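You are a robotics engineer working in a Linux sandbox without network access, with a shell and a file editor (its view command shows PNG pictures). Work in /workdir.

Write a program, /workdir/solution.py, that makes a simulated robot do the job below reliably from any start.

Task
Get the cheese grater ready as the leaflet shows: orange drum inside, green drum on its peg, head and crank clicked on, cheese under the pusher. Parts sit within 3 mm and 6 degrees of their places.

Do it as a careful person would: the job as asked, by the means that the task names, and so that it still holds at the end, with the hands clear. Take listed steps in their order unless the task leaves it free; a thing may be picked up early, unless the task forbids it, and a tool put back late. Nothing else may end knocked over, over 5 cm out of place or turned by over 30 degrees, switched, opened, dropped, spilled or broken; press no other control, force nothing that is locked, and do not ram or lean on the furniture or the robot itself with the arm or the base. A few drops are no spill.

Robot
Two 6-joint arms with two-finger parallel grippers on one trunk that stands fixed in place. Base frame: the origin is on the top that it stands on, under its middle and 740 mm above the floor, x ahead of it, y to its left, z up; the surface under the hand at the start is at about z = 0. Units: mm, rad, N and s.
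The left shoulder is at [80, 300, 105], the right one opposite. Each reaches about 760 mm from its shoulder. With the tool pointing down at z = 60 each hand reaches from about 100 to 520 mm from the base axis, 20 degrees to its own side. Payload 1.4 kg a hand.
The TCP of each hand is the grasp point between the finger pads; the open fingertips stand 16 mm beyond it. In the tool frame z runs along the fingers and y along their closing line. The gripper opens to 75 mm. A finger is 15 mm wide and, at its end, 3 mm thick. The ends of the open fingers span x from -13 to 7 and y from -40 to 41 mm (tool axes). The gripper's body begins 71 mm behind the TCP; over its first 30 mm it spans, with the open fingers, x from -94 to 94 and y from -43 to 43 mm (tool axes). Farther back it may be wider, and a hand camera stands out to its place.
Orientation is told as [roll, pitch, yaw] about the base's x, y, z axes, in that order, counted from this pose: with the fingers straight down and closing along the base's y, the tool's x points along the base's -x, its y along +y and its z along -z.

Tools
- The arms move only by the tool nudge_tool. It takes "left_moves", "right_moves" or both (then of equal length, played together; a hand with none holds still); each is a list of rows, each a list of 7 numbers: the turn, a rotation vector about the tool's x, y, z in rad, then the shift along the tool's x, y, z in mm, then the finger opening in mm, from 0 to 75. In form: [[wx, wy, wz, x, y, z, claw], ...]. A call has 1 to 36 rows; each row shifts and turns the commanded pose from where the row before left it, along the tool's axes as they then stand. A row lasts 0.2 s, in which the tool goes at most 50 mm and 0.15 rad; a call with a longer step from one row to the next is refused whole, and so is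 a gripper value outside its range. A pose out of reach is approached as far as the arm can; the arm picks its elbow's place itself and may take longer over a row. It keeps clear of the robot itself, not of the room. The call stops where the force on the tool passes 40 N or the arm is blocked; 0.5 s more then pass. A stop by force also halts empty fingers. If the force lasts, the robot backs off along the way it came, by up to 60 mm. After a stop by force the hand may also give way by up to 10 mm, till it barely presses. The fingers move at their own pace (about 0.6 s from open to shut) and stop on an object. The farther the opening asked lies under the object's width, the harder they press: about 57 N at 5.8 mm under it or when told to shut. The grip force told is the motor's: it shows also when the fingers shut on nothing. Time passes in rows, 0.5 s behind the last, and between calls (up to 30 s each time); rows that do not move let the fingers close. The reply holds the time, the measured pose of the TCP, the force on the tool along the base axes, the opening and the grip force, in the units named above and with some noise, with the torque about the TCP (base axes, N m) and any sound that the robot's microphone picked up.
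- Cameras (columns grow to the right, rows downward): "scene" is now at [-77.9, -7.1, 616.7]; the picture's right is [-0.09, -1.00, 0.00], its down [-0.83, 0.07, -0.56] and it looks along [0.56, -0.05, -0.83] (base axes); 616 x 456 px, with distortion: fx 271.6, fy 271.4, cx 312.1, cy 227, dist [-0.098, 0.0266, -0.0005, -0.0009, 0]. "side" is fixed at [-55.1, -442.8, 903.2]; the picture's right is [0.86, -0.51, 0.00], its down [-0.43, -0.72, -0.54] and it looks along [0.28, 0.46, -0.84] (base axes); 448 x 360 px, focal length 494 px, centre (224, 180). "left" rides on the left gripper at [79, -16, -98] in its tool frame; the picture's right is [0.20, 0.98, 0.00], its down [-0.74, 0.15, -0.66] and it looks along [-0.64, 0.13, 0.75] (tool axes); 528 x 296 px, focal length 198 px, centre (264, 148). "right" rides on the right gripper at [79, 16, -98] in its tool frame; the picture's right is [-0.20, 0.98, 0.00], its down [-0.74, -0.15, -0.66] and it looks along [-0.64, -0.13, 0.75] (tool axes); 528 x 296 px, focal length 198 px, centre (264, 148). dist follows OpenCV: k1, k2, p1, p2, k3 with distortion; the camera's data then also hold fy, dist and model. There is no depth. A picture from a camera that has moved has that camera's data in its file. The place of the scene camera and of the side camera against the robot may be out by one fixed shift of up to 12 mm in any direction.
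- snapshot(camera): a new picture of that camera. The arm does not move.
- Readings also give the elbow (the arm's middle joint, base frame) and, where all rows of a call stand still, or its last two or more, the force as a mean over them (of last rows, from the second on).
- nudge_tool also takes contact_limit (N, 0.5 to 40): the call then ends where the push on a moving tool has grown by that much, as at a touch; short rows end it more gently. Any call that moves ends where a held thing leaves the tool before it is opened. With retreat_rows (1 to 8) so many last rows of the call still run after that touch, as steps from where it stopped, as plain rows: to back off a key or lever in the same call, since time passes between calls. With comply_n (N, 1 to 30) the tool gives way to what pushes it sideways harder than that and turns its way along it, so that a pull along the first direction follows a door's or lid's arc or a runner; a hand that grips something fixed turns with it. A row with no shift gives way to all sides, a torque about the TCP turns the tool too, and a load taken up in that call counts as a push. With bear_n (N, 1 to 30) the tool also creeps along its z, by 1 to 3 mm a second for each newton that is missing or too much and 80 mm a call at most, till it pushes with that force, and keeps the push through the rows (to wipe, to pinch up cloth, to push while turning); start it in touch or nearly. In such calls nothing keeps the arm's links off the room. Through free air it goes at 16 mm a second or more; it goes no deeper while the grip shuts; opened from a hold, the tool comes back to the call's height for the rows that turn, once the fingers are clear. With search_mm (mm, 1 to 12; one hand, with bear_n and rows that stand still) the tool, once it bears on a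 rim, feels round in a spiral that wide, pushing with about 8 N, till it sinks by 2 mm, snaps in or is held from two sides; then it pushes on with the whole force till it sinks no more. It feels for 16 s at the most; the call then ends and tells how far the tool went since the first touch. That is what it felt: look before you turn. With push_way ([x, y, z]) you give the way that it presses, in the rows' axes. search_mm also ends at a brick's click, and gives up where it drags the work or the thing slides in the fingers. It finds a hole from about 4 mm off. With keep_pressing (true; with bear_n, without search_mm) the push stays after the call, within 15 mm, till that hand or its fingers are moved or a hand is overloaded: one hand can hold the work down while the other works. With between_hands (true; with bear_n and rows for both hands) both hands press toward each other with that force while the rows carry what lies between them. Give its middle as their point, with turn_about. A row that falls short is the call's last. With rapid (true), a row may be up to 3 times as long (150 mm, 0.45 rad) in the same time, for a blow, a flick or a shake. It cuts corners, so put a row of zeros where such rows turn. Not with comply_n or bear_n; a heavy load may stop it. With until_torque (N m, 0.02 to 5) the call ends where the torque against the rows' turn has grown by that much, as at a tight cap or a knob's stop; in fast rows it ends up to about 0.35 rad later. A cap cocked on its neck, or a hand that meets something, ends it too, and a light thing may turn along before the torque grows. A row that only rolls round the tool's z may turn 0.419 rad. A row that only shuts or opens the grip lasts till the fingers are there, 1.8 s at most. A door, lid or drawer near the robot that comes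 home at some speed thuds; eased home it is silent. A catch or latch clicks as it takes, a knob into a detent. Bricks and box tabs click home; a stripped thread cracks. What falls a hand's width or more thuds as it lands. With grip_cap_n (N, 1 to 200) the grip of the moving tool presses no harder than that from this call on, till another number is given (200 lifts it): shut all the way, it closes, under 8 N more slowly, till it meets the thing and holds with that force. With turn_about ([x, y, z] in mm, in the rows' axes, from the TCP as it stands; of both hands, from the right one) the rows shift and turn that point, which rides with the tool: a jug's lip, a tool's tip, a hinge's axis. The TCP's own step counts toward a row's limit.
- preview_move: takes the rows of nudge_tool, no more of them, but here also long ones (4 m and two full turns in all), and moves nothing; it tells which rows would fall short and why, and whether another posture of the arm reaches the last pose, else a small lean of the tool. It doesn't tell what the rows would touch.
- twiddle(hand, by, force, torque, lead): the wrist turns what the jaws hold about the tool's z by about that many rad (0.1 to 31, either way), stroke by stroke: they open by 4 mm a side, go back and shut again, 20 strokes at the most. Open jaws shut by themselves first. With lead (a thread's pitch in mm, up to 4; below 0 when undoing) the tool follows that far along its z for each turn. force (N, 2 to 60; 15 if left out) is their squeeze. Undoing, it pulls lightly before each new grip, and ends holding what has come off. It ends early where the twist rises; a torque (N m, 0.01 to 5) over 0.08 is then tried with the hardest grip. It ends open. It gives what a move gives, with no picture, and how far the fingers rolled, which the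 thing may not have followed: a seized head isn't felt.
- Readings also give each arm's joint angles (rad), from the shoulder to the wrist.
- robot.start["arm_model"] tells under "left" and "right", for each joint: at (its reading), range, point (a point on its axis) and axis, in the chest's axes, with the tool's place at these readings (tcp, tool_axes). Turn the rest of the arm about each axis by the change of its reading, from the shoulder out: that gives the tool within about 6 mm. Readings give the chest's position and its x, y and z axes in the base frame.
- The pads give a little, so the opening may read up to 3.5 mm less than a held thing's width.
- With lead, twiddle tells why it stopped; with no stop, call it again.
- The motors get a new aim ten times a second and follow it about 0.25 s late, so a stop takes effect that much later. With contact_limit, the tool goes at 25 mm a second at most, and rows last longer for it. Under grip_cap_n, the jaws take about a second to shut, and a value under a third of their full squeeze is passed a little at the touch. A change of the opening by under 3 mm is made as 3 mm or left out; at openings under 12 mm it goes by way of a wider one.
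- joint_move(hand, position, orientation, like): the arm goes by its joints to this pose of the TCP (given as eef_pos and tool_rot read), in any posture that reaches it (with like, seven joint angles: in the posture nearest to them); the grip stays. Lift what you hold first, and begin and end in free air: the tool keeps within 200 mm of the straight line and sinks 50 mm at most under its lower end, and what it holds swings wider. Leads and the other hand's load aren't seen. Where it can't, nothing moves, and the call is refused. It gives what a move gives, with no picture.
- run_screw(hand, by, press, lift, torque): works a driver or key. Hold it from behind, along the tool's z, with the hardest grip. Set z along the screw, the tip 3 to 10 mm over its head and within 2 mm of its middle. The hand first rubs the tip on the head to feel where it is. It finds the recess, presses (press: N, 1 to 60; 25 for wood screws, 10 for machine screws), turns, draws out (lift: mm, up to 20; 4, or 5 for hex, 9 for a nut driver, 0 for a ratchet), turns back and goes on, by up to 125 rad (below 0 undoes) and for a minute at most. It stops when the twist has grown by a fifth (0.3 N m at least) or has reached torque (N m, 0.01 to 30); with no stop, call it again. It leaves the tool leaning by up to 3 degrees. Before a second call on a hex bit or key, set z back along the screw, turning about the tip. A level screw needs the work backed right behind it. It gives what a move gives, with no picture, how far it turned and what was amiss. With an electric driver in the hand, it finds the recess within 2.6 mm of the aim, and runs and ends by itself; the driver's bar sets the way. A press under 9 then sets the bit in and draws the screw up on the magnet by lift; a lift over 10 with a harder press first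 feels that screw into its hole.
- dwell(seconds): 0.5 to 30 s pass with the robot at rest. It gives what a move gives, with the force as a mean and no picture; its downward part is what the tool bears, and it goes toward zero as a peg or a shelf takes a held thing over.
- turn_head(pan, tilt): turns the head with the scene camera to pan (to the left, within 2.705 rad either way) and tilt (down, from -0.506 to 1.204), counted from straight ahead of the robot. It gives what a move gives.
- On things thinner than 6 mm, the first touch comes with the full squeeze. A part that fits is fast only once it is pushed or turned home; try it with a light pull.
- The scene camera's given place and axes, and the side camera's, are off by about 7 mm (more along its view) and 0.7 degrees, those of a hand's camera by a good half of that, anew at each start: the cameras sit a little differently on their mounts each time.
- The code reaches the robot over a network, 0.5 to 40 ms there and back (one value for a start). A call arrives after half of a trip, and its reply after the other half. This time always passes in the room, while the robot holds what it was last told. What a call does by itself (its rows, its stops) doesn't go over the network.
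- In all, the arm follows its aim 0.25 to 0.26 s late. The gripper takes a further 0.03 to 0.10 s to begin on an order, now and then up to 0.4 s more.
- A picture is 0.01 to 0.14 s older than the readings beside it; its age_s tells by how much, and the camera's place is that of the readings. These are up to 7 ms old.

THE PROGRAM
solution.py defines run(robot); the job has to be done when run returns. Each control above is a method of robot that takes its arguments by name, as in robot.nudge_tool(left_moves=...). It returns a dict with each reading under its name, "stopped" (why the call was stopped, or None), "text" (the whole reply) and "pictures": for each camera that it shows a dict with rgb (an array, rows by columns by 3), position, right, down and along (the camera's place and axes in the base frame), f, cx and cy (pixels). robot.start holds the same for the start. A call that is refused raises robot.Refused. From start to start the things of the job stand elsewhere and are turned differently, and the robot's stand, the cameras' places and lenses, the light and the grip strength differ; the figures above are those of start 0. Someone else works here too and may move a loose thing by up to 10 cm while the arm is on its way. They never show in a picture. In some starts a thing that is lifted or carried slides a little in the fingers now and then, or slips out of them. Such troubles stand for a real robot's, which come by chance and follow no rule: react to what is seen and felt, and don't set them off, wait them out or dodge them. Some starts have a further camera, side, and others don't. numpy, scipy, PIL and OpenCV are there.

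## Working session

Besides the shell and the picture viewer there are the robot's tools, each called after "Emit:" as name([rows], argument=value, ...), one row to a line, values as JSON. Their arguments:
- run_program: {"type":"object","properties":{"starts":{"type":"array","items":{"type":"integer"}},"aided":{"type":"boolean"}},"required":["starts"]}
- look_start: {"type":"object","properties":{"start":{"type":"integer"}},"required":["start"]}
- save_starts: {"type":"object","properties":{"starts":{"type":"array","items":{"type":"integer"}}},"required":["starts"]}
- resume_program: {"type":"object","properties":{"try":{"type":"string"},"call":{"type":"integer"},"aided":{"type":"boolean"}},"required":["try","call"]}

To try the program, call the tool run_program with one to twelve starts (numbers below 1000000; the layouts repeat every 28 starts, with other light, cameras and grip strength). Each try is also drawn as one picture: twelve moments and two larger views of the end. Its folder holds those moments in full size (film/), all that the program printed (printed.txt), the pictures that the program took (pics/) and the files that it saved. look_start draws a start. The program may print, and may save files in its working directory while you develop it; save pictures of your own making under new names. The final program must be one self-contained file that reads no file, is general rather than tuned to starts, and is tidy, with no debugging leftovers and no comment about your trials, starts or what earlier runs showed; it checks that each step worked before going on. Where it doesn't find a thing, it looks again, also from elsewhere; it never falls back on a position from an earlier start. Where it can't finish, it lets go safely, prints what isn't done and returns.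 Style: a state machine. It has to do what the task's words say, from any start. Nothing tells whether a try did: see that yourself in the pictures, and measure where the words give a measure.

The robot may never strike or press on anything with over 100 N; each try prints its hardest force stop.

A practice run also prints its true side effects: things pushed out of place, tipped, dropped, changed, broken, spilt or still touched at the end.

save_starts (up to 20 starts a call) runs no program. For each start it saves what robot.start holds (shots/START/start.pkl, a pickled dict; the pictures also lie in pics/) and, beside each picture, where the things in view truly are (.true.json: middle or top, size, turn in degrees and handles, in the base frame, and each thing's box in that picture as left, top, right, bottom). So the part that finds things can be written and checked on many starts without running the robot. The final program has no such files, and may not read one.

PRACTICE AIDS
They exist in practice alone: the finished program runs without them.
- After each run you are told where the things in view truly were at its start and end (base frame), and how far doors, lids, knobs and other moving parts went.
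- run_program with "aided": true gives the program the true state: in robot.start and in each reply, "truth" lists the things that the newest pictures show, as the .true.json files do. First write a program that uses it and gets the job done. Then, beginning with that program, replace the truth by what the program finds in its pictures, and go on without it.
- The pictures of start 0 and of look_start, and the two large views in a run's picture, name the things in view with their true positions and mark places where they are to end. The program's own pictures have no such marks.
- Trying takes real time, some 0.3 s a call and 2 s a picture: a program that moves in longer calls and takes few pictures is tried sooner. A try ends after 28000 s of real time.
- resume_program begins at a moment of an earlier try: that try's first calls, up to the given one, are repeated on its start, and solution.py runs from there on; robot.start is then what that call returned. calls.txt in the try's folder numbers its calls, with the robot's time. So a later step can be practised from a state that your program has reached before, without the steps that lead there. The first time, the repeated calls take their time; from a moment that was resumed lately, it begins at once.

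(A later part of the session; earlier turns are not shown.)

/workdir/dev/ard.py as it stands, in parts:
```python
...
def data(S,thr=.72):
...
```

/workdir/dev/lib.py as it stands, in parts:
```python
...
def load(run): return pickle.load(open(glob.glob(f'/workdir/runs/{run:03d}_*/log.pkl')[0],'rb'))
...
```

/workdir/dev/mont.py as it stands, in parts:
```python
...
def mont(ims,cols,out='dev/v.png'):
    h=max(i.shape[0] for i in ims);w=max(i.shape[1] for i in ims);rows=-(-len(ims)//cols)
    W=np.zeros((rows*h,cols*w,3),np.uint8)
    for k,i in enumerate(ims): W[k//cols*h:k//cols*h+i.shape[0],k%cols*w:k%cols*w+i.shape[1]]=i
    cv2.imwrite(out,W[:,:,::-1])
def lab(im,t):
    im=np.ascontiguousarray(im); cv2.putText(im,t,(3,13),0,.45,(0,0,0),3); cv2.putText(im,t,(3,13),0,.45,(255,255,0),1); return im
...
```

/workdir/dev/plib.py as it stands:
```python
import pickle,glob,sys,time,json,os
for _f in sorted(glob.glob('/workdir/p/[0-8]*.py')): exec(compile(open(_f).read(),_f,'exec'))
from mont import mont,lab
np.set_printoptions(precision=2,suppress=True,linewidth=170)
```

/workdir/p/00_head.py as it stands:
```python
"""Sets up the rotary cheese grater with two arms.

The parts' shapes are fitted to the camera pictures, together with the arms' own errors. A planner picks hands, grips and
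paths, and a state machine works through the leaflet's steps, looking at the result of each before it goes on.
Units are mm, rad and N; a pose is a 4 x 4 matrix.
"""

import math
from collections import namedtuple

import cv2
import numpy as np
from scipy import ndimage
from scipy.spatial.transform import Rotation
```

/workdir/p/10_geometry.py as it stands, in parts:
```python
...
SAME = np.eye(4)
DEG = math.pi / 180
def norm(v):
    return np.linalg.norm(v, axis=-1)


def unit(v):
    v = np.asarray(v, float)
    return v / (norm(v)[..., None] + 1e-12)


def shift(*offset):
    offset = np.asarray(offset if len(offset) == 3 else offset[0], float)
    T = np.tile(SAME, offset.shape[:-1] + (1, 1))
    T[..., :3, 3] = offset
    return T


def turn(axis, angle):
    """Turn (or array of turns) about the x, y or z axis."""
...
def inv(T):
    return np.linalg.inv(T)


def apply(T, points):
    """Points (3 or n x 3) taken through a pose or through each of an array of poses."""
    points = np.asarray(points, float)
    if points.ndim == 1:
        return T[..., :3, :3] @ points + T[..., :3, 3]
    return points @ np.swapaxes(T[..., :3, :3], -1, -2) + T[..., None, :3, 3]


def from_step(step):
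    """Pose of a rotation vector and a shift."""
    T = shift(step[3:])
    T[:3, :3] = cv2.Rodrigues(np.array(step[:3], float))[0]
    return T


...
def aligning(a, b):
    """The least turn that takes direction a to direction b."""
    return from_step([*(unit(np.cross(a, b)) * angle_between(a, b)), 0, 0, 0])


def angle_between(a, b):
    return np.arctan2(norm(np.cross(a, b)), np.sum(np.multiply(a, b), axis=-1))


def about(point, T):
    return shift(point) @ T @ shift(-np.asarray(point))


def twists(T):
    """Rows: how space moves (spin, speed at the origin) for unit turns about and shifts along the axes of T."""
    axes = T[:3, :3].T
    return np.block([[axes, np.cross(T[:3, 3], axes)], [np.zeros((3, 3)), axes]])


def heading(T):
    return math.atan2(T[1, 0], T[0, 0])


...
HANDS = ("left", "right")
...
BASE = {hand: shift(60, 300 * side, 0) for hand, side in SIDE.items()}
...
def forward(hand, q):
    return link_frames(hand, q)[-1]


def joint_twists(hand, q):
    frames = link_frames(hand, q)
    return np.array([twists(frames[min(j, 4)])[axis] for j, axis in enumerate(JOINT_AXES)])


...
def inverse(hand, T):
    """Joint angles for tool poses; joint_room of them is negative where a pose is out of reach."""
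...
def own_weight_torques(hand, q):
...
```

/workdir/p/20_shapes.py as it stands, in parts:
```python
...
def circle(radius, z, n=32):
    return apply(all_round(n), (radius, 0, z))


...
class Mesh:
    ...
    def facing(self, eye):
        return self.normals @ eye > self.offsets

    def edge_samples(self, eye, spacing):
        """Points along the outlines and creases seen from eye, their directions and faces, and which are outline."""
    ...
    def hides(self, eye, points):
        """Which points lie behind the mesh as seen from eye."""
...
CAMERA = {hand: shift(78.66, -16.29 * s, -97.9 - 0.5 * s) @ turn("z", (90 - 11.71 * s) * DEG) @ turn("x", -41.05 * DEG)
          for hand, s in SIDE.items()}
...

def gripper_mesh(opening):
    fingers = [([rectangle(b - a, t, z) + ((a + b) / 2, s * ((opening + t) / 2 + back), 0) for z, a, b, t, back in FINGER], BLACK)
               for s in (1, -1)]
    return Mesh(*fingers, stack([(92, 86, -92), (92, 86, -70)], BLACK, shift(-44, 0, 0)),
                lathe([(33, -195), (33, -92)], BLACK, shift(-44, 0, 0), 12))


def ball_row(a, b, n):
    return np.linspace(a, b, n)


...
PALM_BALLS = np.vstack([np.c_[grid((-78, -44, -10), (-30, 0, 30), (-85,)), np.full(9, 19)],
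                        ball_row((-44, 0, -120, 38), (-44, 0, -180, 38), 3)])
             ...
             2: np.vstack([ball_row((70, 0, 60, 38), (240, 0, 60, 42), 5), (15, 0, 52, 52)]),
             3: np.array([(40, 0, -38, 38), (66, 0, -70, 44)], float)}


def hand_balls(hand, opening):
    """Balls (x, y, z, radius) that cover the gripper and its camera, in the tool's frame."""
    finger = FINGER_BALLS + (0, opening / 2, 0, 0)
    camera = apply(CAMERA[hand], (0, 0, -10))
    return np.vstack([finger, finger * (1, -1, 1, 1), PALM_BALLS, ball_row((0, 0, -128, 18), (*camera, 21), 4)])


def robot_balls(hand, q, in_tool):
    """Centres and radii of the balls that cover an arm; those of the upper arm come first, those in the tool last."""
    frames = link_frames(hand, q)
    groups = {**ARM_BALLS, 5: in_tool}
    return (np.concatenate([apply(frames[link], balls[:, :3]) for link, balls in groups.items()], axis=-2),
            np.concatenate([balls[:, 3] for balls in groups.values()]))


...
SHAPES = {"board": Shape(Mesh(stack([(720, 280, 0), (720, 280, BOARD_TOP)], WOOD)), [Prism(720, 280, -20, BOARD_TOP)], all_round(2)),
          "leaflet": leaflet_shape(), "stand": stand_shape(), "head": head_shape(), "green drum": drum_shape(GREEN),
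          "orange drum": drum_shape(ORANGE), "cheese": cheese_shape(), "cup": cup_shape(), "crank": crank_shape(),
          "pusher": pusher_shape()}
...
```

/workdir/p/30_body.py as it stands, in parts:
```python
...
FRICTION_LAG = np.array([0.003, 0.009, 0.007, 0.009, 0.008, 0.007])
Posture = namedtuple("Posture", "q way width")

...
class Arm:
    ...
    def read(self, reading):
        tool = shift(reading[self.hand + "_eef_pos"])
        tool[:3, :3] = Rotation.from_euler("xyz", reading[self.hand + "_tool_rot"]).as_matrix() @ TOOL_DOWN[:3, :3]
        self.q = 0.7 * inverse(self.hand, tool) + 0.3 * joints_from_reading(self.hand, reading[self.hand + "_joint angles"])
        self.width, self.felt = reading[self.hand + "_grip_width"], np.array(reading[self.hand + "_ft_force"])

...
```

View /workdir/start0/pics/000_scene.png

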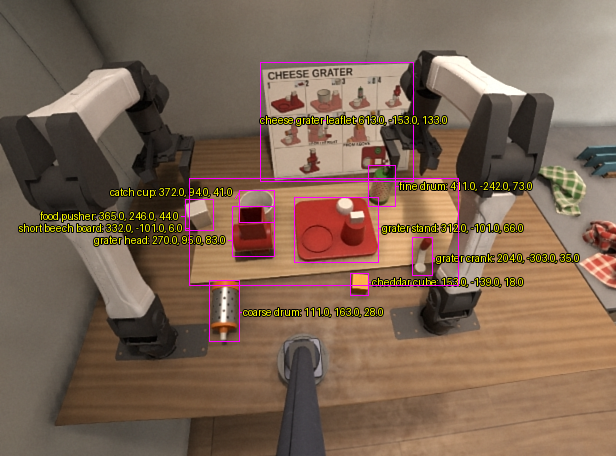

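```bash
cd /workdir && cat > dev/t.py <<'E'
from plib import *
pics,tr,st=pickle.load(open('/workdir/runs/017_start20/log.pkl','rb'))
ims=[lab(cv2.imdecode(d['rgb'],1),f'{i} {c}') for i,(c,d,p) in enumerate(pics)]
print([(c,i.shape) for (c,_,_),i in zip(pics,ims)]); print({k:v for k,v in pics[6][1].items() if k!='rgb'}); print({k:v for k,v in pics[0][1].items() if k!='rgb'})
mont([i for i in ims if i.shape[0]==296],3,'/workdir/dev/v.png'); mont([i for i in ims if i.shape[0]!=296],2,'/workdir/dev/v2.png')
for t in tr.values(): print(t)
E
cd dev && python3 t.py
```

```text
[('left', (296, 528, 3)), ('right', (296, 528, 3)), ('left', (296, 528, 3)), ('right', (296, 528, 3)), ('left', (296, 528, 3)), ('right', (296, 528, 3)), ('scene', (456, 616, 3)), ('side', (360, 448, 3)), ('left', (296, 528, 3)), ('right', (296, 528, 3)), ('left', (296, 528, 3)), ('right', (296, 528, 3)), ('left', (296, 528, 3)), ('right', (296, 528, 3)), ('left', (296, 528, 3)), ('right', (296, 528, 3)), ('scene', (456, 616, 3)), ('side', (360, 448, 3))]
{'position': array([  338. , -1162. ,   583.3]), 'right': array([0.99, 0.13, 0.  ]), 'down': array([ 0.05, -0.39, -0.92]), 'along': array([-0.12,  0.91, -0.39]), 'f': 554.4, 'cx': 312.1, 'cy': 227.0, 'fy': 553.8, 'dist': array([-0.1 ,  0.03, -0.  , -0.  ,  0.  ]), 'model': 'radial', 'age_s': 0.044}
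{'position': array([437.8, 253.4, 337.6]), 'right': array([-0.92, -0.37,  0.12]), 'down': array([-0.37,  0.93,  0.04]), 'along': array([-0.13, -0.01, -0.99]), 'f': 197.5, 'cx': 264.0, 'cy': 148.0, 'age_s': 0.042}
{'name': 'grater stand', 'centre': [217.0, -74.0, 64.0], 'size': [200.0, 180.0, 108.0], 'yaw': -99.0, 'tilt': 2, 'foot_top_z': [6.0, 123.0]}
{'name': 'catch cup', 'centre': [398.0, 181.0, 41.0], 'size': [88.0, 86.0, 58.0], 'yaw': 78.0, 'tilt': 0, 'foot_top_z': [12.0, 70.0]}
{'name': 'coarse drum', 'centre': [369.0, 339.0, 73.0], 'size': [58.0, 58.0, 121.0], 'yaw': -149.0, 'tilt': 0, 'foot_top_z': [12.0, 133.0]}
{'name': 'fine drum', 'centre': [407.0, -177.0, 73.0], 'size': [58.0, 58.0, 121.0], 'yaw': 161.0, 'tilt': 0, 'foot_top_z': [12.0, 133.0]}
{'name': 'cheddar cube', 'centre': [176.0, -233.0, 25.0], 'size': [36.0, 36.0, 36.0], 'yaw': -44.0, 'tilt': 18, 'foot_top_z': [0.0, 50.0]}
{'name': 'food pusher', 'centre': [446.0, 322.0, 44.0], 'size': [52.0, 46.0, 64.0], 'yaw': 98.0, 'tilt': 0, 'foot_top_z': [12.0, 76.0]}
{'name': 'grater head', 'centre': [102.0, 128.0, 34.0], 'size': [86.0, 64.0, 141.0], 'yaw': 87.0, 'tilt': 81, 'foot_top_z': [-9.0, 77.0]}
{'name': 'grater crank', 'centre': [262.0, -365.0, 35.0], 'size': [89.0, 26.0, 46.0], 'yaw': 50.0, 'tilt': 0, 'foot_top_z': [12.0, 58.0]}
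{'name': 'short beech board', 'centre': [330.0, -18.0, 6.0], 'size': [720.0, 280.0, 12.0], 'yaw': -89.0, 'tilt': 0, 'foot_top_z': [0.0, 12.0]}
{'name': 'cheese grater leaflet', 'centre': [616.0, -29.0, 133.0], 'size': [420.0, 193.0, 265.0], 'yaw': -92.0, 'tilt': 0, 'foot_top_z': [0.0, 265.0]}
{'name': 'red napkin', 'centre': [179.0, -769.0, 19.0], 'corners': [[76.0, -702.0, 9.0], [120.0, -893.0, 1.0], [281.0, -780.0, 7.0], [156.0, -645.0, 1.0]], 'top_z': 64.0, 'own_corners': [[229.0, -834.0, 1.0], [243.0, -716.0, 2.0], [156.0, -645.0, 1.0], [120.0, -893.0, 1.0]], 'lies_open': 0.32}
{'name': 'green napkin', 'centre': [424.0, -760.0, 17.0], 'corners': [[303.0, -744.0, 13.0], [508.0, -819.0, 3.0], [509.0, -713.0, 7.0], [324.0, -687.0, 1.0]], 'top_z': 55.0, 'own_corners': [[508.0, -819.0, 3.0], [439.0, -771.0, 1.0], [324.0, -687.0, 1.0], [425.0, -809.0, 40.0]], 'lies_open': 0.19}
```

View /workdir/dev/v.png

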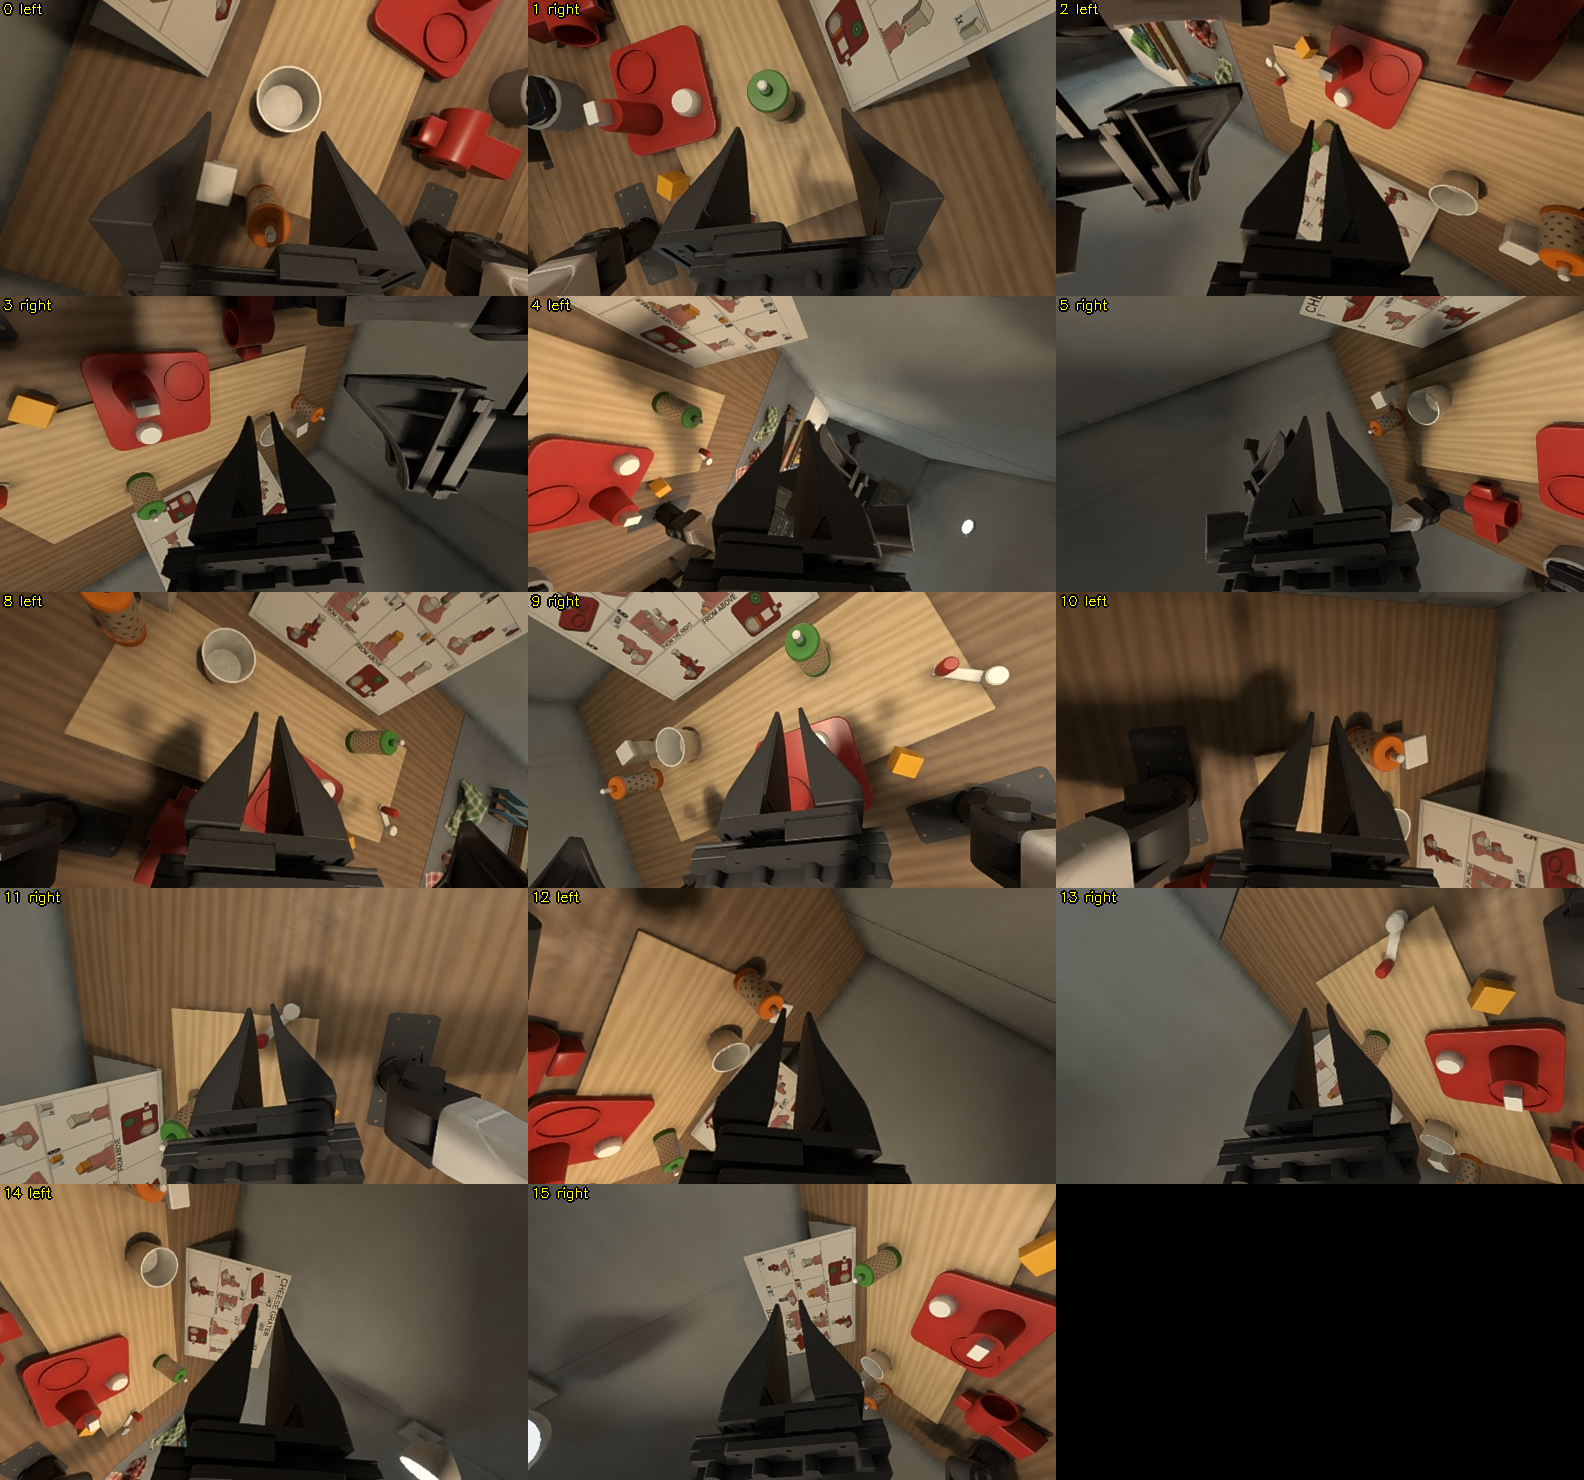

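View /workdir/dev/v2.png

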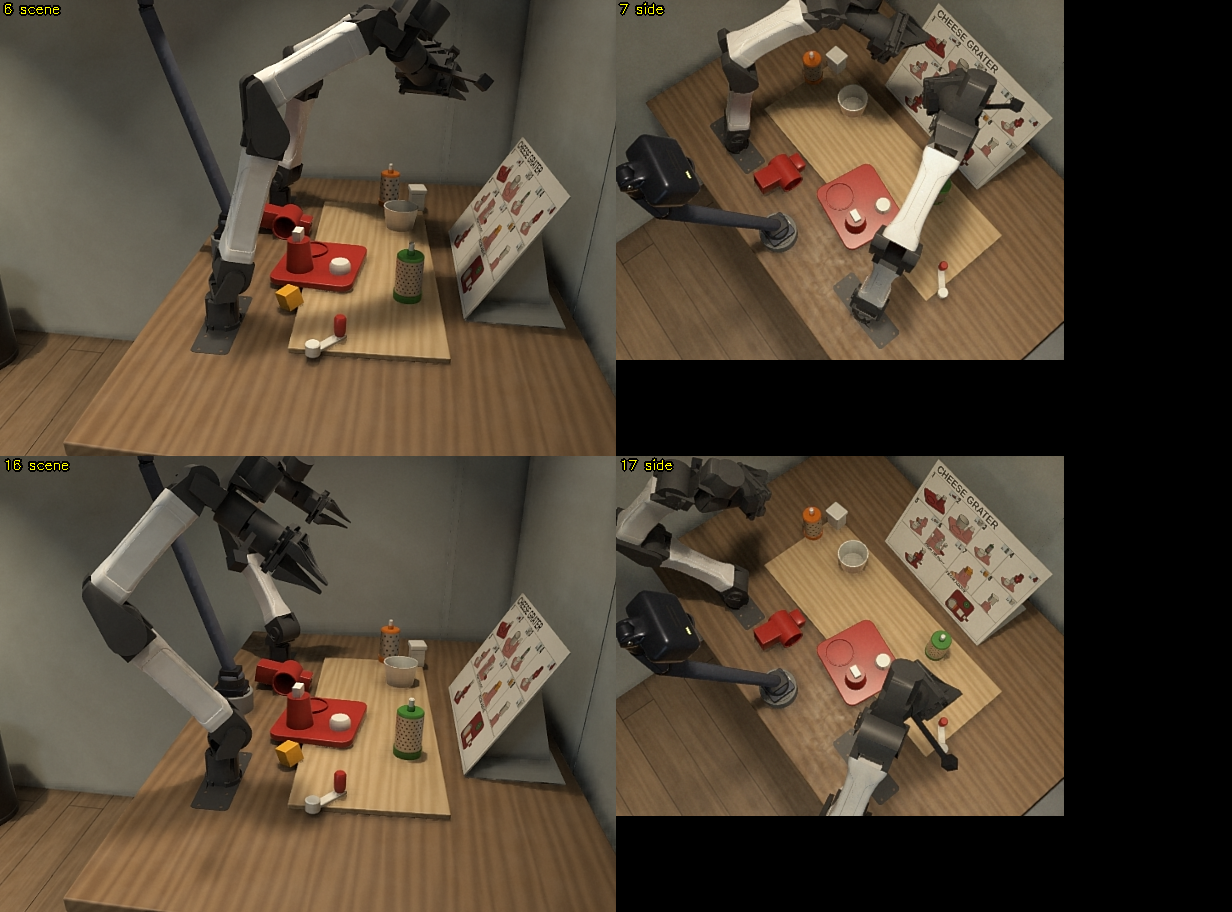

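```bash
cd /workdir && cat > p/40_pictures.py <<'E'
# ---------------------------------------------------------------- pictures

# For each colour: the mean and the spread of its red-green and green-blue shares.
HUES = np.array([(.45, .03, .16, .04), (-.15, .28, .07, .1), (.32, .2, .08, .06), (.2, .28, .06, .07),
                 (.035, .035, .035, .035), (.05, .06, .08, .07), (.09, .1, .04, .035), (.02, .01, .05, .04)], np.float32)


def chroma(rgb):
    return (rgb[..., :2] - rgb[..., 1:]) / (rgb[..., :1] + rgb[..., 1:2] + rgb[..., 2:] + 15)


def likeness(shares, hue):
    gap = (shares - hue[..., :2]) / hue[..., 2:]
    return np.exp(-0.5 * (gap[..., 0] ** 2 + gap[..., 1] ** 2))


class Picture:
    """An undistorted picture, with the camera's pose as read and the arms' postures at the time."""

    def __init__(self, camera, data, postures):
        self.camera, self.postures, self.f = camera, postures, data["f"]
        self.centre = np.array([data["cx"], data["cy"]]) - 0.5
        self.lens = np.array([[self.f, 0, self.centre[0]], [0, self.f, self.centre[1]], [0, 0, 1]])
        self.rgb = np.asarray(data["rgb"], np.float32)
        if "dist" in data:
            bent = self.lens + np.diag([0, data["fy"] - self.f, 0])
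            self.rgb = cv2.undistort(self.rgb, bent, np.array(data["dist"], float), None, self.lens)
        self.size = np.array(self.rgb.shape[1::-1])
        self.given = shift(data["position"])
        self.given[:3, :3] = Rotation.from_matrix(np.column_stack([data["right"], data["down"], data["along"]])).as_matrix()
        if camera in HANDS:
            postures[camera] = postures[camera]._replace(q=inverse(camera, self.given @ inv(CAMERA[camera])))
        self.robot_depth = None

    def pixels(self, points):
        return points[..., :2] / np.maximum(points[..., 2:], 1) * self.f + self.centre

    def paint(self, canvas, mesh, T, value):
        """Fills the silhouette of a mesh whose pose in the camera's frame is T."""
        corners = apply(T, mesh.vertices)[mesh.faces[mesh.facing(inv(T)[:3, 3])]]
        for triangle in np.int32(self.pixels(corners[corners[..., 2].max(1) > 10]).round()):
            cv2.fillConvexPoly(canvas, triangle, value)

    def mark_robot(self, balls, radii, tool):
        """Notes for each pixel the depth from which the robot blocks the view; all is given in the camera's frame."""
        depth = np.full(self.rgb.shape[:2], 1e4, np.float32)
        for k in np.argsort(-balls[:, 2]):
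            if balls[k, 2] > radii[k] / 2:
                rim = balls[k] + apply(aligning(Z, balls[k]), circle(radii[k], 0, 12))
                cv2.fillConvexPoly(depth, np.int32(self.pixels(rim)), balls[k, 2])
        if self.camera in HANDS:
            self.paint(depth, gripper_mesh(self.postures[self.camera].width), tool, 140)
        self.robot_depth = cv2.erode(depth, np.ones((7, 7)))

    def shows(self, pixels, depth):
        u, v = np.clip(pixels.round(), 0, self.size - 1).astype(int).T
        return (depth > 10) & (pixels > 2).all(1) & (pixels < self.size - 3).all(1) & (depth < self.robot_depth[v, u])

    def colours_at(self, pixels):
        return cv2.remap(self.rgb, np.float32(pixels), None, cv2.INTER_LINEAR, borderMode=cv2.BORDER_REPLICATE)

    def find_edges(self, pixels, normals, colours, outline, reach):
        """How far along each outward normal the likeliest edge of that colour lies, and how clear it is (0 to 1)."""
        steps = np.arange(-reach - 3, reach + 4)
        line = pixels[:, None] + normals[:, None] * steps[:, None]
        profile = sum(self.colours_at(line + aside * normals[:, None, ::-1] * (1, -1)) for aside in (-1, 0, 1)) / 3
        shares, light = chroma(profile), np.log(profile.sum(-1) + 30)
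        contrast = np.hypot(light[:, 4:-2] - light[:, 2:-4], 4 * norm(shares[:, 4:-2] - shares[:, 2:-4]))
        slope = norm(profile[:, 2:] - profile[:, :-2])
        alike = likeness(shares, HUES[colours, None])
        merit = contrast / (contrast + 0.25) * (slope[:, 2:-2] >= slope[:, 1:-3]) * (slope[:, 2:-2] > slope[:, 3:-1])
        merit *= (0.1 + np.sqrt(alike[:, 1:-5])) * np.where(outline[:, None], 1.2 - 0.7 * alike[:, 5:-1], 1)
        i, k = np.arange(len(pixels)), (merit * np.exp(-(steps[3:-3] / reach) ** 2)).argmax(1)
        a, b, c = slope[i, k + 1], slope[i, k + 2], slope[i, k + 3]
        offset = steps[k + 3] + np.clip((a - c) / (2 * (a - 2 * b + c) - 1e-6), -0.5, 0.5)
        return offset, np.clip(2 * merit[i, k] - 0.1, 0, 1) * (contrast[i, k] > 0.08)


E
cat > p/45_world.py <<'E'
# ---------------------------------------------------------------- the estimate of where everything is

# What is unknown of each arm, six numbers apiece, with their spreads: the joints' zero points, their sag under torque,
# their play, what changes from posture to posture, and the poses of the arm's base and of its camera's mount.
ARM_ERRORS = {"zero": np.array([0.3, 0.3, 0.3, 2.6, 0.9, 2.4]) * DEG,
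              "sag": np.array([0.02, 0.04, 0.04, 0.3, 0.3, 0.2]) * DEG,
              "play": np.full(6, 0.08 * DEG),
              "drift": np.array([0.05, 0.05, 0.05, 0.12, 0.12, 0.12]) * DEG,
              "base": np.array([0.25 * DEG, 0.3 * DEG, 0.1 * DEG, 10, 3.5, 2]),
              "mount": np.array([0.3 * DEG, 0.3 * DEG, 0.3 * DEG, 2.1, 2.1, 3.8])}
USUAL_PLAY, USUAL_BASE_PITCH = 0.13 * DEG, -0.85 * DEG
FIXED_CAMERA_ERRORS = np.array([0.6 * DEG, 0.6 * DEG, 0.6 * DEG, 7, 7, 9])
EDGE_BIAS = np.array([0.25 * DEG, 0.25 * DEG, 0.25 * DEG, 0.15, 0.15, 0.15])

Thing = namedtuple("Thing", "mesh pose motion")
Match = namedtuple("Match", "weight pull count clear")


def spread(angle, distance):
    return np.r_[np.ones(3) * angle, np.ones(3) * distance]


class World:
    """A Kalman filter over the errors of arms and cameras and over the parts' poses, fed with edges seen in pictures.

    A part's pose is kept against its parent: a hand, another part, or None for the table. A `motion` tells how a frame
    moves with each of the filter's numbers.
    """

    def __init__(self, fixed_cameras):
        spreads = {(hand, kind): value for hand in HANDS for kind, value in ARM_ERRORS.items()}
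        spreads.update({camera: FIXED_CAMERA_ERRORS for camera in fixed_cameras}, **{name: np.zeros(6) for name in SHAPES})
        self.slots = {key: slice(6 * k, 6 * k + 6) for k, key in enumerate(spreads)}
        self.covariance = np.diag(np.concatenate(list(spreads.values())) ** 2)
        self.errors = np.zeros(len(self.covariance))
        for hand in HANDS:
            self.errors[self.slots[hand, "play"]] = USUAL_PLAY
            self.errors[self.slots[hand, "base"]][1] = USUAL_BASE_PITCH
        self.local, self.parent, self.postures = {}, {}, {}

    def error(self, *key):
        return self.errors[self.slots[key if len(key) > 1 else key[0]]]

    def motion(self, rows):
        motion = np.zeros((len(self.errors), 6))
        for key, value in rows.items():
            motion[self.slots[key]] = value
        return motion

    def base(self, hand):
        """What takes an arm's nominal frames to the true ones."""
        return about(BASE[hand][:3, 3], from_step(self.error(hand, "base")))

    def joint_errors(self, hand, posture):
        """How far the joints stand from their readings, and the share of each kind of error in that."""
        torque = own_weight_torques(hand, posture.q) - posture.load
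        shares = {"zero": np.ones(6), "drift": np.ones(6), "sag": torque, "play": np.clip(torque / 0.1 - posture.way, -1, 1)}
        return sum(share * self.error(hand, kind) for kind, share in shares.items()), shares

    def frame(self, key, postures):
        """Pose and motion of a hand's tool or of a part."""
        if key is None:
            return SAME, self.motion({})
        if key in HANDS:
            off, shares = self.joint_errors(key, postures[key])
            q = postures[key].q + off
            axes = joint_twists(key, q)
            rows = {(key, kind): share[:, None] * axes for kind, share in shares.items()}
            return self.base(key) @ forward(key, q), self.motion({(key, "base"): twists(BASE[key]), **rows})
        above, motion = self.frame(self.parent[key], postures)
        centre = SHAPES[key].mesh.centre
        T = above @ self.local[key] @ about(centre, from_step(self.error(key)))
        return T, motion + self.motion({key: twists(T @ shift(centre))})

    def pose(self, key):
        return self.frame(key, self.postures)[0]

    def camera(self, picture):
        if picture.camera in HANDS:
            tool, motion = self.frame(picture.camera, picture.postures)
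            key, mount = (picture.camera, "mount"), tool @ CAMERA[picture.camera]
        else:
            key, mount, motion = picture.camera, picture.given, 0
        return mount @ from_step(self.error(key)), motion + self.motion({key: twists(mount)})

    def put(self, name, T, doubt):
        """Sets a part on the table anew, forgetting all that was known of it."""
        slot = self.slots[name]
        self.local[name], self.parent[name] = T, None
        self.errors[slot] = self.covariance[slot] = self.covariance[:, slot] = 0
        self.loosen(name, doubt)

    def loosen(self, name, doubt):
        self.covariance[self.slots[name], self.slots[name]] += np.diag(doubt ** 2)

    def attach(self, name, parent):
        """Leaves a part where it is, but from now on it moves with another parent."""
        T, motion = self.frame(name, self.postures)
        above, carried = self.frame(parent, self.postures)
        slot, change = self.slots[name], np.eye(len(self.errors))
        change[slot] = ((motion - carried) @ inv(motion[slot])).T
        self.local[name], self.parent[name], self.errors[slot] = inv(above) @ T, parent, 0
        self.covariance = change @ self.covariance @ change.T

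    def follow(self, postures):
        """Takes note that the arms have moved."""
        for hand, old in self.postures.items():
            slot, kept = self.slots[hand, "drift"], math.exp(-norm(postures[hand].q - old.q) / 0.4)
            self.errors[slot] *= kept
            self.covariance[slot] *= kept
            self.covariance[:, slot] *= kept
            self.loosen((hand, "drift"), ARM_ERRORS["drift"] * math.sqrt(1 - kept ** 2))
        self.postures = postures

    def mark_robot(self, picture):
        to_camera, balls, radii = inv(self.camera(picture)[0]), [], []
        for hand, posture in picture.postures.items():
            in_tool = PALM_BALLS[:0] if hand == picture.camera else hand_balls(hand, posture.width)
            centres, sizes = robot_balls(hand, posture.q + self.joint_errors(hand, posture)[0], in_tool)
            balls.append(apply(to_camera @ self.base(hand), centres))
            radii.append(sizes)
        tool = self.frame(picture.camera if picture.camera in HANDS else None, picture.postures)[0]
        picture.mark_robot(np.vstack([*balls, apply(to_camera, TRUNK_BALLS[:, :3])]),
                           np.concatenate([*radii, TRUNK_BALLS[:, 3]]), to_camera @ tool)

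    def things(self, picture):
        things = {name: Thing(SHAPES[name].mesh, *self.frame(name, picture.postures)) for name in self.local}
        things.update({hand: Thing(gripper_mesh(picture.postures[hand].width), *self.frame(hand, picture.postures))
                       for hand in HANDS})
        return things

    def visible_edges(self, picture, names):
        """For each named thing in view, the edge samples that nothing hides."""
        self.mark_robot(picture)
        camera, things, found = self.camera(picture)[0], self.things(picture), {}
        for name in names:
            mesh, T = things[name].mesh, inv(camera) @ things[name].pose
            if apply(T, mesh.centre)[2] < -mesh.radius:
                continue
            points, ways, faces, outline = mesh.edge_samples(inv(T)[:3, 3], (3 if mesh.radius < 200 else 6) / picture.f)
            seen = apply(T, points)
            keep = picture.shows(picture.pixels(seen), seen[:, 2] - (25 if name in HANDS else 0))
            if name in HANDS:
                keep &= outline & (points[:, 2] > -50)
            for other in things.values():
                if keep.any():
                    back = inv(other.pose) @ camera
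                    keep[keep] = ~other.mesh.hides(back[:3, 3], apply(back, seen[keep]))
            if keep.sum() >= 8:
                found[name] = points[keep], ways[keep], mesh.colours[faces[keep]], outline[keep]
        return found

    def match(self, picture, camera, name, edges, narrowing):
        """Looks for a thing's edges near where they should be: what that says of the filter's numbers."""
        points, ways, colours, outline = edges
        pose, motion = self.frame(name, picture.postures)
        middle = points.mean(0)
        motion = (motion - camera[1]) @ inv(twists(pose @ shift(middle)))
        T = inv(camera[0]) @ pose
        seen = apply(T, points)
        pixels, depth = picture.pixels(seen), np.maximum(seen[:, 2:], 10)
        normals = unit(picture.pixels(apply(T, points + 0.1 * ways)) - pixels)[:, ::-1] * (-1, 1)
        slopes = np.c_[normals, -(normals * seen[:, :2] / depth).sum(1)] * picture.f / depth @ T[:3, :3]
        slopes = np.c_[np.cross(points - middle, slopes), slopes]
        unsure = math.sqrt((slopes @ (motion.T @ self.covariance @ motion) * slopes).sum(1).mean() + 0.1)
        reach = max(3, round(min(3 * unsure, 30) * narrowing))
        offsets, clear = picture.find_edges(pixels, normals, colours, outline, reach)
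        if name not in HANDS:
            clear *= picture.shows(pixels + normals * offsets[:, None], depth[:, 0])
        scale = reach / 4
        weights = clear / (scale ** 2 + offsets ** 2) / 4
        weight = slopes.T @ (slopes * weights[:, None])
        trust = motion @ inv(np.eye(6) + weight * (EDGE_BIAS * max(1, depth.mean() / 130)) ** 2)
        return Match(trust @ weight @ motion.T, trust @ (slopes.T @ (weights * offsets)), len(points),
                     (np.minimum(2 * clear, 1) * (abs(offsets) < 1.3)).sum())

    def fit(self, pictures, names, rounds=7):
        """Moves the estimate till the named things' edges lie on those in the pictures.

        Returns the weight of that evidence, and for each thing its count of edge samples and the share that was found.
        """
        before = self.errors.copy()
        for k in range(rounds):
            if k % 3 == 0:
                views = [self.visible_edges(picture, names) for picture in pictures]
            weight, pull, tally = np.zeros_like(self.covariance), 0, {name: np.zeros(2) for name in names}
            for picture, view in zip(pictures, views):
                camera = self.camera(picture)
                for name, edges in view.items():
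                    match = self.match(picture, camera, name, edges, 0.1 ** (k / max(rounds - 2, 1)) if rounds > 1 else 0)
                    weight, pull = weight + match.weight, pull + match.pull
                    tally[name] += match.count, match.clear
            pull = pull + weight @ (self.errors - before)
            self.errors = before + self.covariance @ np.linalg.solve(np.eye(len(before)) + weight @ self.covariance, pull)
        return weight, {name: (count, clear / max(count, 1)) for name, (count, clear) in tally.items()}

    def accept(self, weight):
        """Keeps the last fit."""
        covariance = self.covariance @ inv(np.eye(len(weight)) + weight @ self.covariance)
        self.covariance = (covariance + covariance.T) / 2


E
python3 - <<'E'
import re
s=open('/workdir/p/20_shapes.py').read()
s=s.replace('''def gripper_mesh(opening):
    fingers''','''@lru_cache(maxsize=64)
def gripper_mesh(opening):
    fingers''')
s=s.replace('''def hand_balls(hand, opening):''','''def hand_balls(hand, opening):''')
s=s.replace('''(66, 0, -70, 44)], float)}
''','''(66, 0, -70, 44)], float)}
TRUNK_BALLS = np.vstack([(0, 0, 20, 66), (0, 0, 60, 62), ball_row((-8, 0, 110, 32), (-170, 0, 560, 32), 12),
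                         *[(60, 300 * s, z, 48) for s in (1, -1) for z in (15, 55)]])
''')
open('/workdir/p/20_shapes.py','w').write(s)
s=open('/workdir/p/00_head.py').read()
s=s.replace('from collections import namedtuple\n','from collections import namedtuple\nfrom functools import lru_cache\n')
open('/workdir/p/00_head.py','w').write(s)
s=open('/workdir/p/30_body.py').read()
s=s.replace('"q way width"','"q way width load"')
open('/workdir/p/30_body.py','w').write(s)
E
cat > dev/vlib.py <<'E'
from plib import *
TN={'grater stand':'stand','catch cup':'cup','coarse drum':'orange drum','fine drum':'green drum','cheddar cube':'cheese','food pusher':'pusher','grater head':'head','grater crank':'crank','short beech board':'board','cheese grater leaflet':'leaflet'}
S17=[0,1,2,4,7,8,9,12,14,16,20,24,19]
def survey(s):
    pics,tr,st=pickle.load(open(f'/workdir/runs/{"016" if s==19 else "017"}_start{s}/log.pkl','rb'))
    return [Picture(c,{**d,'rgb':cv2.imdecode(d['rgb'],1)},{h:Posture(*p,np.zeros(6)) for h,p in po.items()}) for c,d,po in pics],{TN[k]:v for k,v in tr.items() if k in TN}
def tpose(n,t):
    R=turn('z',t['yaw']*DEG)
    if n=='leaflet': return shift(*t['centre'][:2],0)@R
    return shift(t['centre'])@R@shift(-SHAPES[n].mesh.centre)
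def overlay(w,p,names=None,scale=1,box=None,gain=1.2,text=''):
    x0,y0,x1,y1=box or (0,0,*p.size)
    im=cv2.warpAffine(np.clip(p.rgb*gain,0,255).astype(np.uint8),np.array([[scale,0,(.5-x0)*scale-.5],[0,scale,(.5-y0)*scale-.5]],float),(int((x1-x0)*scale),int((y1-y0)*scale)),flags=cv2.INTER_CUBIC)
    C=inv(w.camera(p)[0])
    for n,e in w.visible_edges(p,names or [*w.local,*HANDS]).items():
        for a,b in ((p.pixels(apply(C@w.frame(n,p.postures)[0],e[0]))+.5-[x0,y0])*scale).astype(int):
            if 0<=a<im.shape[1] and 0<=b<im.shape[0]: im[b:b+1+(scale>1.5),a:a+1+(scale>1.5)]=(0,255,255)
    return lab(im,text or p.camera)
def cmp(w,n,t):
    T=w.pose(n); c=apply(T,SHAPES[n].mesh.centre); per={'board':180,'pusher':180,'cheese':90}.get(n,360)
    dy=0 if SHAPES[n].round else (heading(T)/DEG-t['yaw']+per/2)%per-per/2
    tilt=angle_between(T[:3,2],Z)/DEG if n!='cheese' else math.acos(min(1,abs(T[2,:3]).max()))/DEG
    return np.r_[c-t['centre'],dy,tilt-t['tilt']]
E
cat > dev/t.py <<'E'
from vlib import *
s=int(sys.argv[1]); P,tr=survey(s); w=World({p.camera for p in P}-set(HANDS)); w.follow(P[-1].postures)
t0=time.time()
for h in HANDS:
    W,sc=w.fit([p for p in P if p.camera==h][:3],[h]); w.accept(W); print(sc,w.error(h,'mount')*[57,57,57,1,1,1],np.diag(w.covariance)[w.slots[h,'mount']]**.5*[57,57,57,1,1,1])
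w.put('stand',tpose('stand',tr['stand']),spread(.08,10)); print(time.time()-t0)
x=w.errors.copy(); W,sc=w.fit(P,['stand'],12); print(sc,time.time()-t0); w.accept(W*.1)
for n,t in tr.items():
    if t['tilt']<30 and n!='stand': w.put(n,tpose(n,t),spread(.08,5) if n not in('board','leaflet') else np.array([0,0,.03,8,8,0]))
W,sc=w.fit(P,list(w.local),9); w.accept(W); print(time.time()-t0)
for n in w.local: print(n,np.round(sc[n],2),cmp(w,n,tr[n]))
for h in HANDS:
    for k in ARM_ERRORS: print(h,k,w.error(h,k)/ARM_ERRORS[k])
mont([overlay(w,p) for p in P if p.camera in HANDS][:9],3,'/workdir/dev/v.png')
E
cd dev && OMP_NUM_THREADS=1 python3 t.py 20
```

```text
{'left': (np.float64(410.0), np.float64(0.5802355510432545))} [-0.01 -0.25  0.07 -1.12  0.67  0.9 ] [0.25 0.22 0.21 0.49 0.5  0.82]
{'right': (np.float64(372.0), np.float64(0.6705689378964004))} [-0.14  0.47 -0.05 -0.45  4.8  -9.05] [0.26 0.23 0.21 0.48 0.51 0.94]
0.4915440082550049
{'stand': (np.float64(2034.0), np.float64(0.8290499684381626))} 2.406689167022705
5.128406286239624
stand [1973.      0.84] [-0.02 -0.45  1.05  0.55 -0.11]
cup [1139.      0.81] [-0.46  2.93  0.29  0.    0.09]
orange drum [1075.      0.74] [-0.74  2.31  0.1   0.    0.46]
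green drum [982.     0.75] [ 0.6  -0.14 -1.6   0.    0.88]
cheese [334.     0.92] [-0.3  -1.21  0.41  0.17 -2.41]
pusher [441.     0.79] [-0.27  3.19 -2.58 -0.64  0.66]
crank [521.     0.83] [ 0.87 -1.73  0.78 -0.14  0.88]
board [1202.      0.87] [0.01 0.58 0.   0.08 0.  ]
leaflet [955.     0.54] [-13.2    0.99  -1.76  -0.16   0.  ]
left zero [-0.98  0.7   0.25 -1.01  0.95  0.2 ]
left sag [0.   0.61 1.52 0.11 0.41 0.1 ]
left play [0.96 3.05 1.69 1.82 1.83 2.13]
left drift [-0.16  0.12  0.04 -0.05  0.13  0.01]
left base [-0.37 -2.43 -0.33 -0.85  0.32  0.8 ]
left mount [ 0.18 -0.87  0.33 -0.51  0.28  0.31]
right zero [-0.42  0.08 -0.54  0.08  1.69 -0.22]
right sag [ 0.    0.61  0.27  0.58 -0.05 -0.03]
right play [1.08 2.17 1.48 1.82 1.84 1.55]
right drift [-0.07  0.01 -0.09  0.    0.23 -0.01]
right base [-0.15 -0.43 -0.14  0.29 -0.95  0.51]
right mount [-1.02  2.24 -0.1  -0.4   2.16 -2.56]
```

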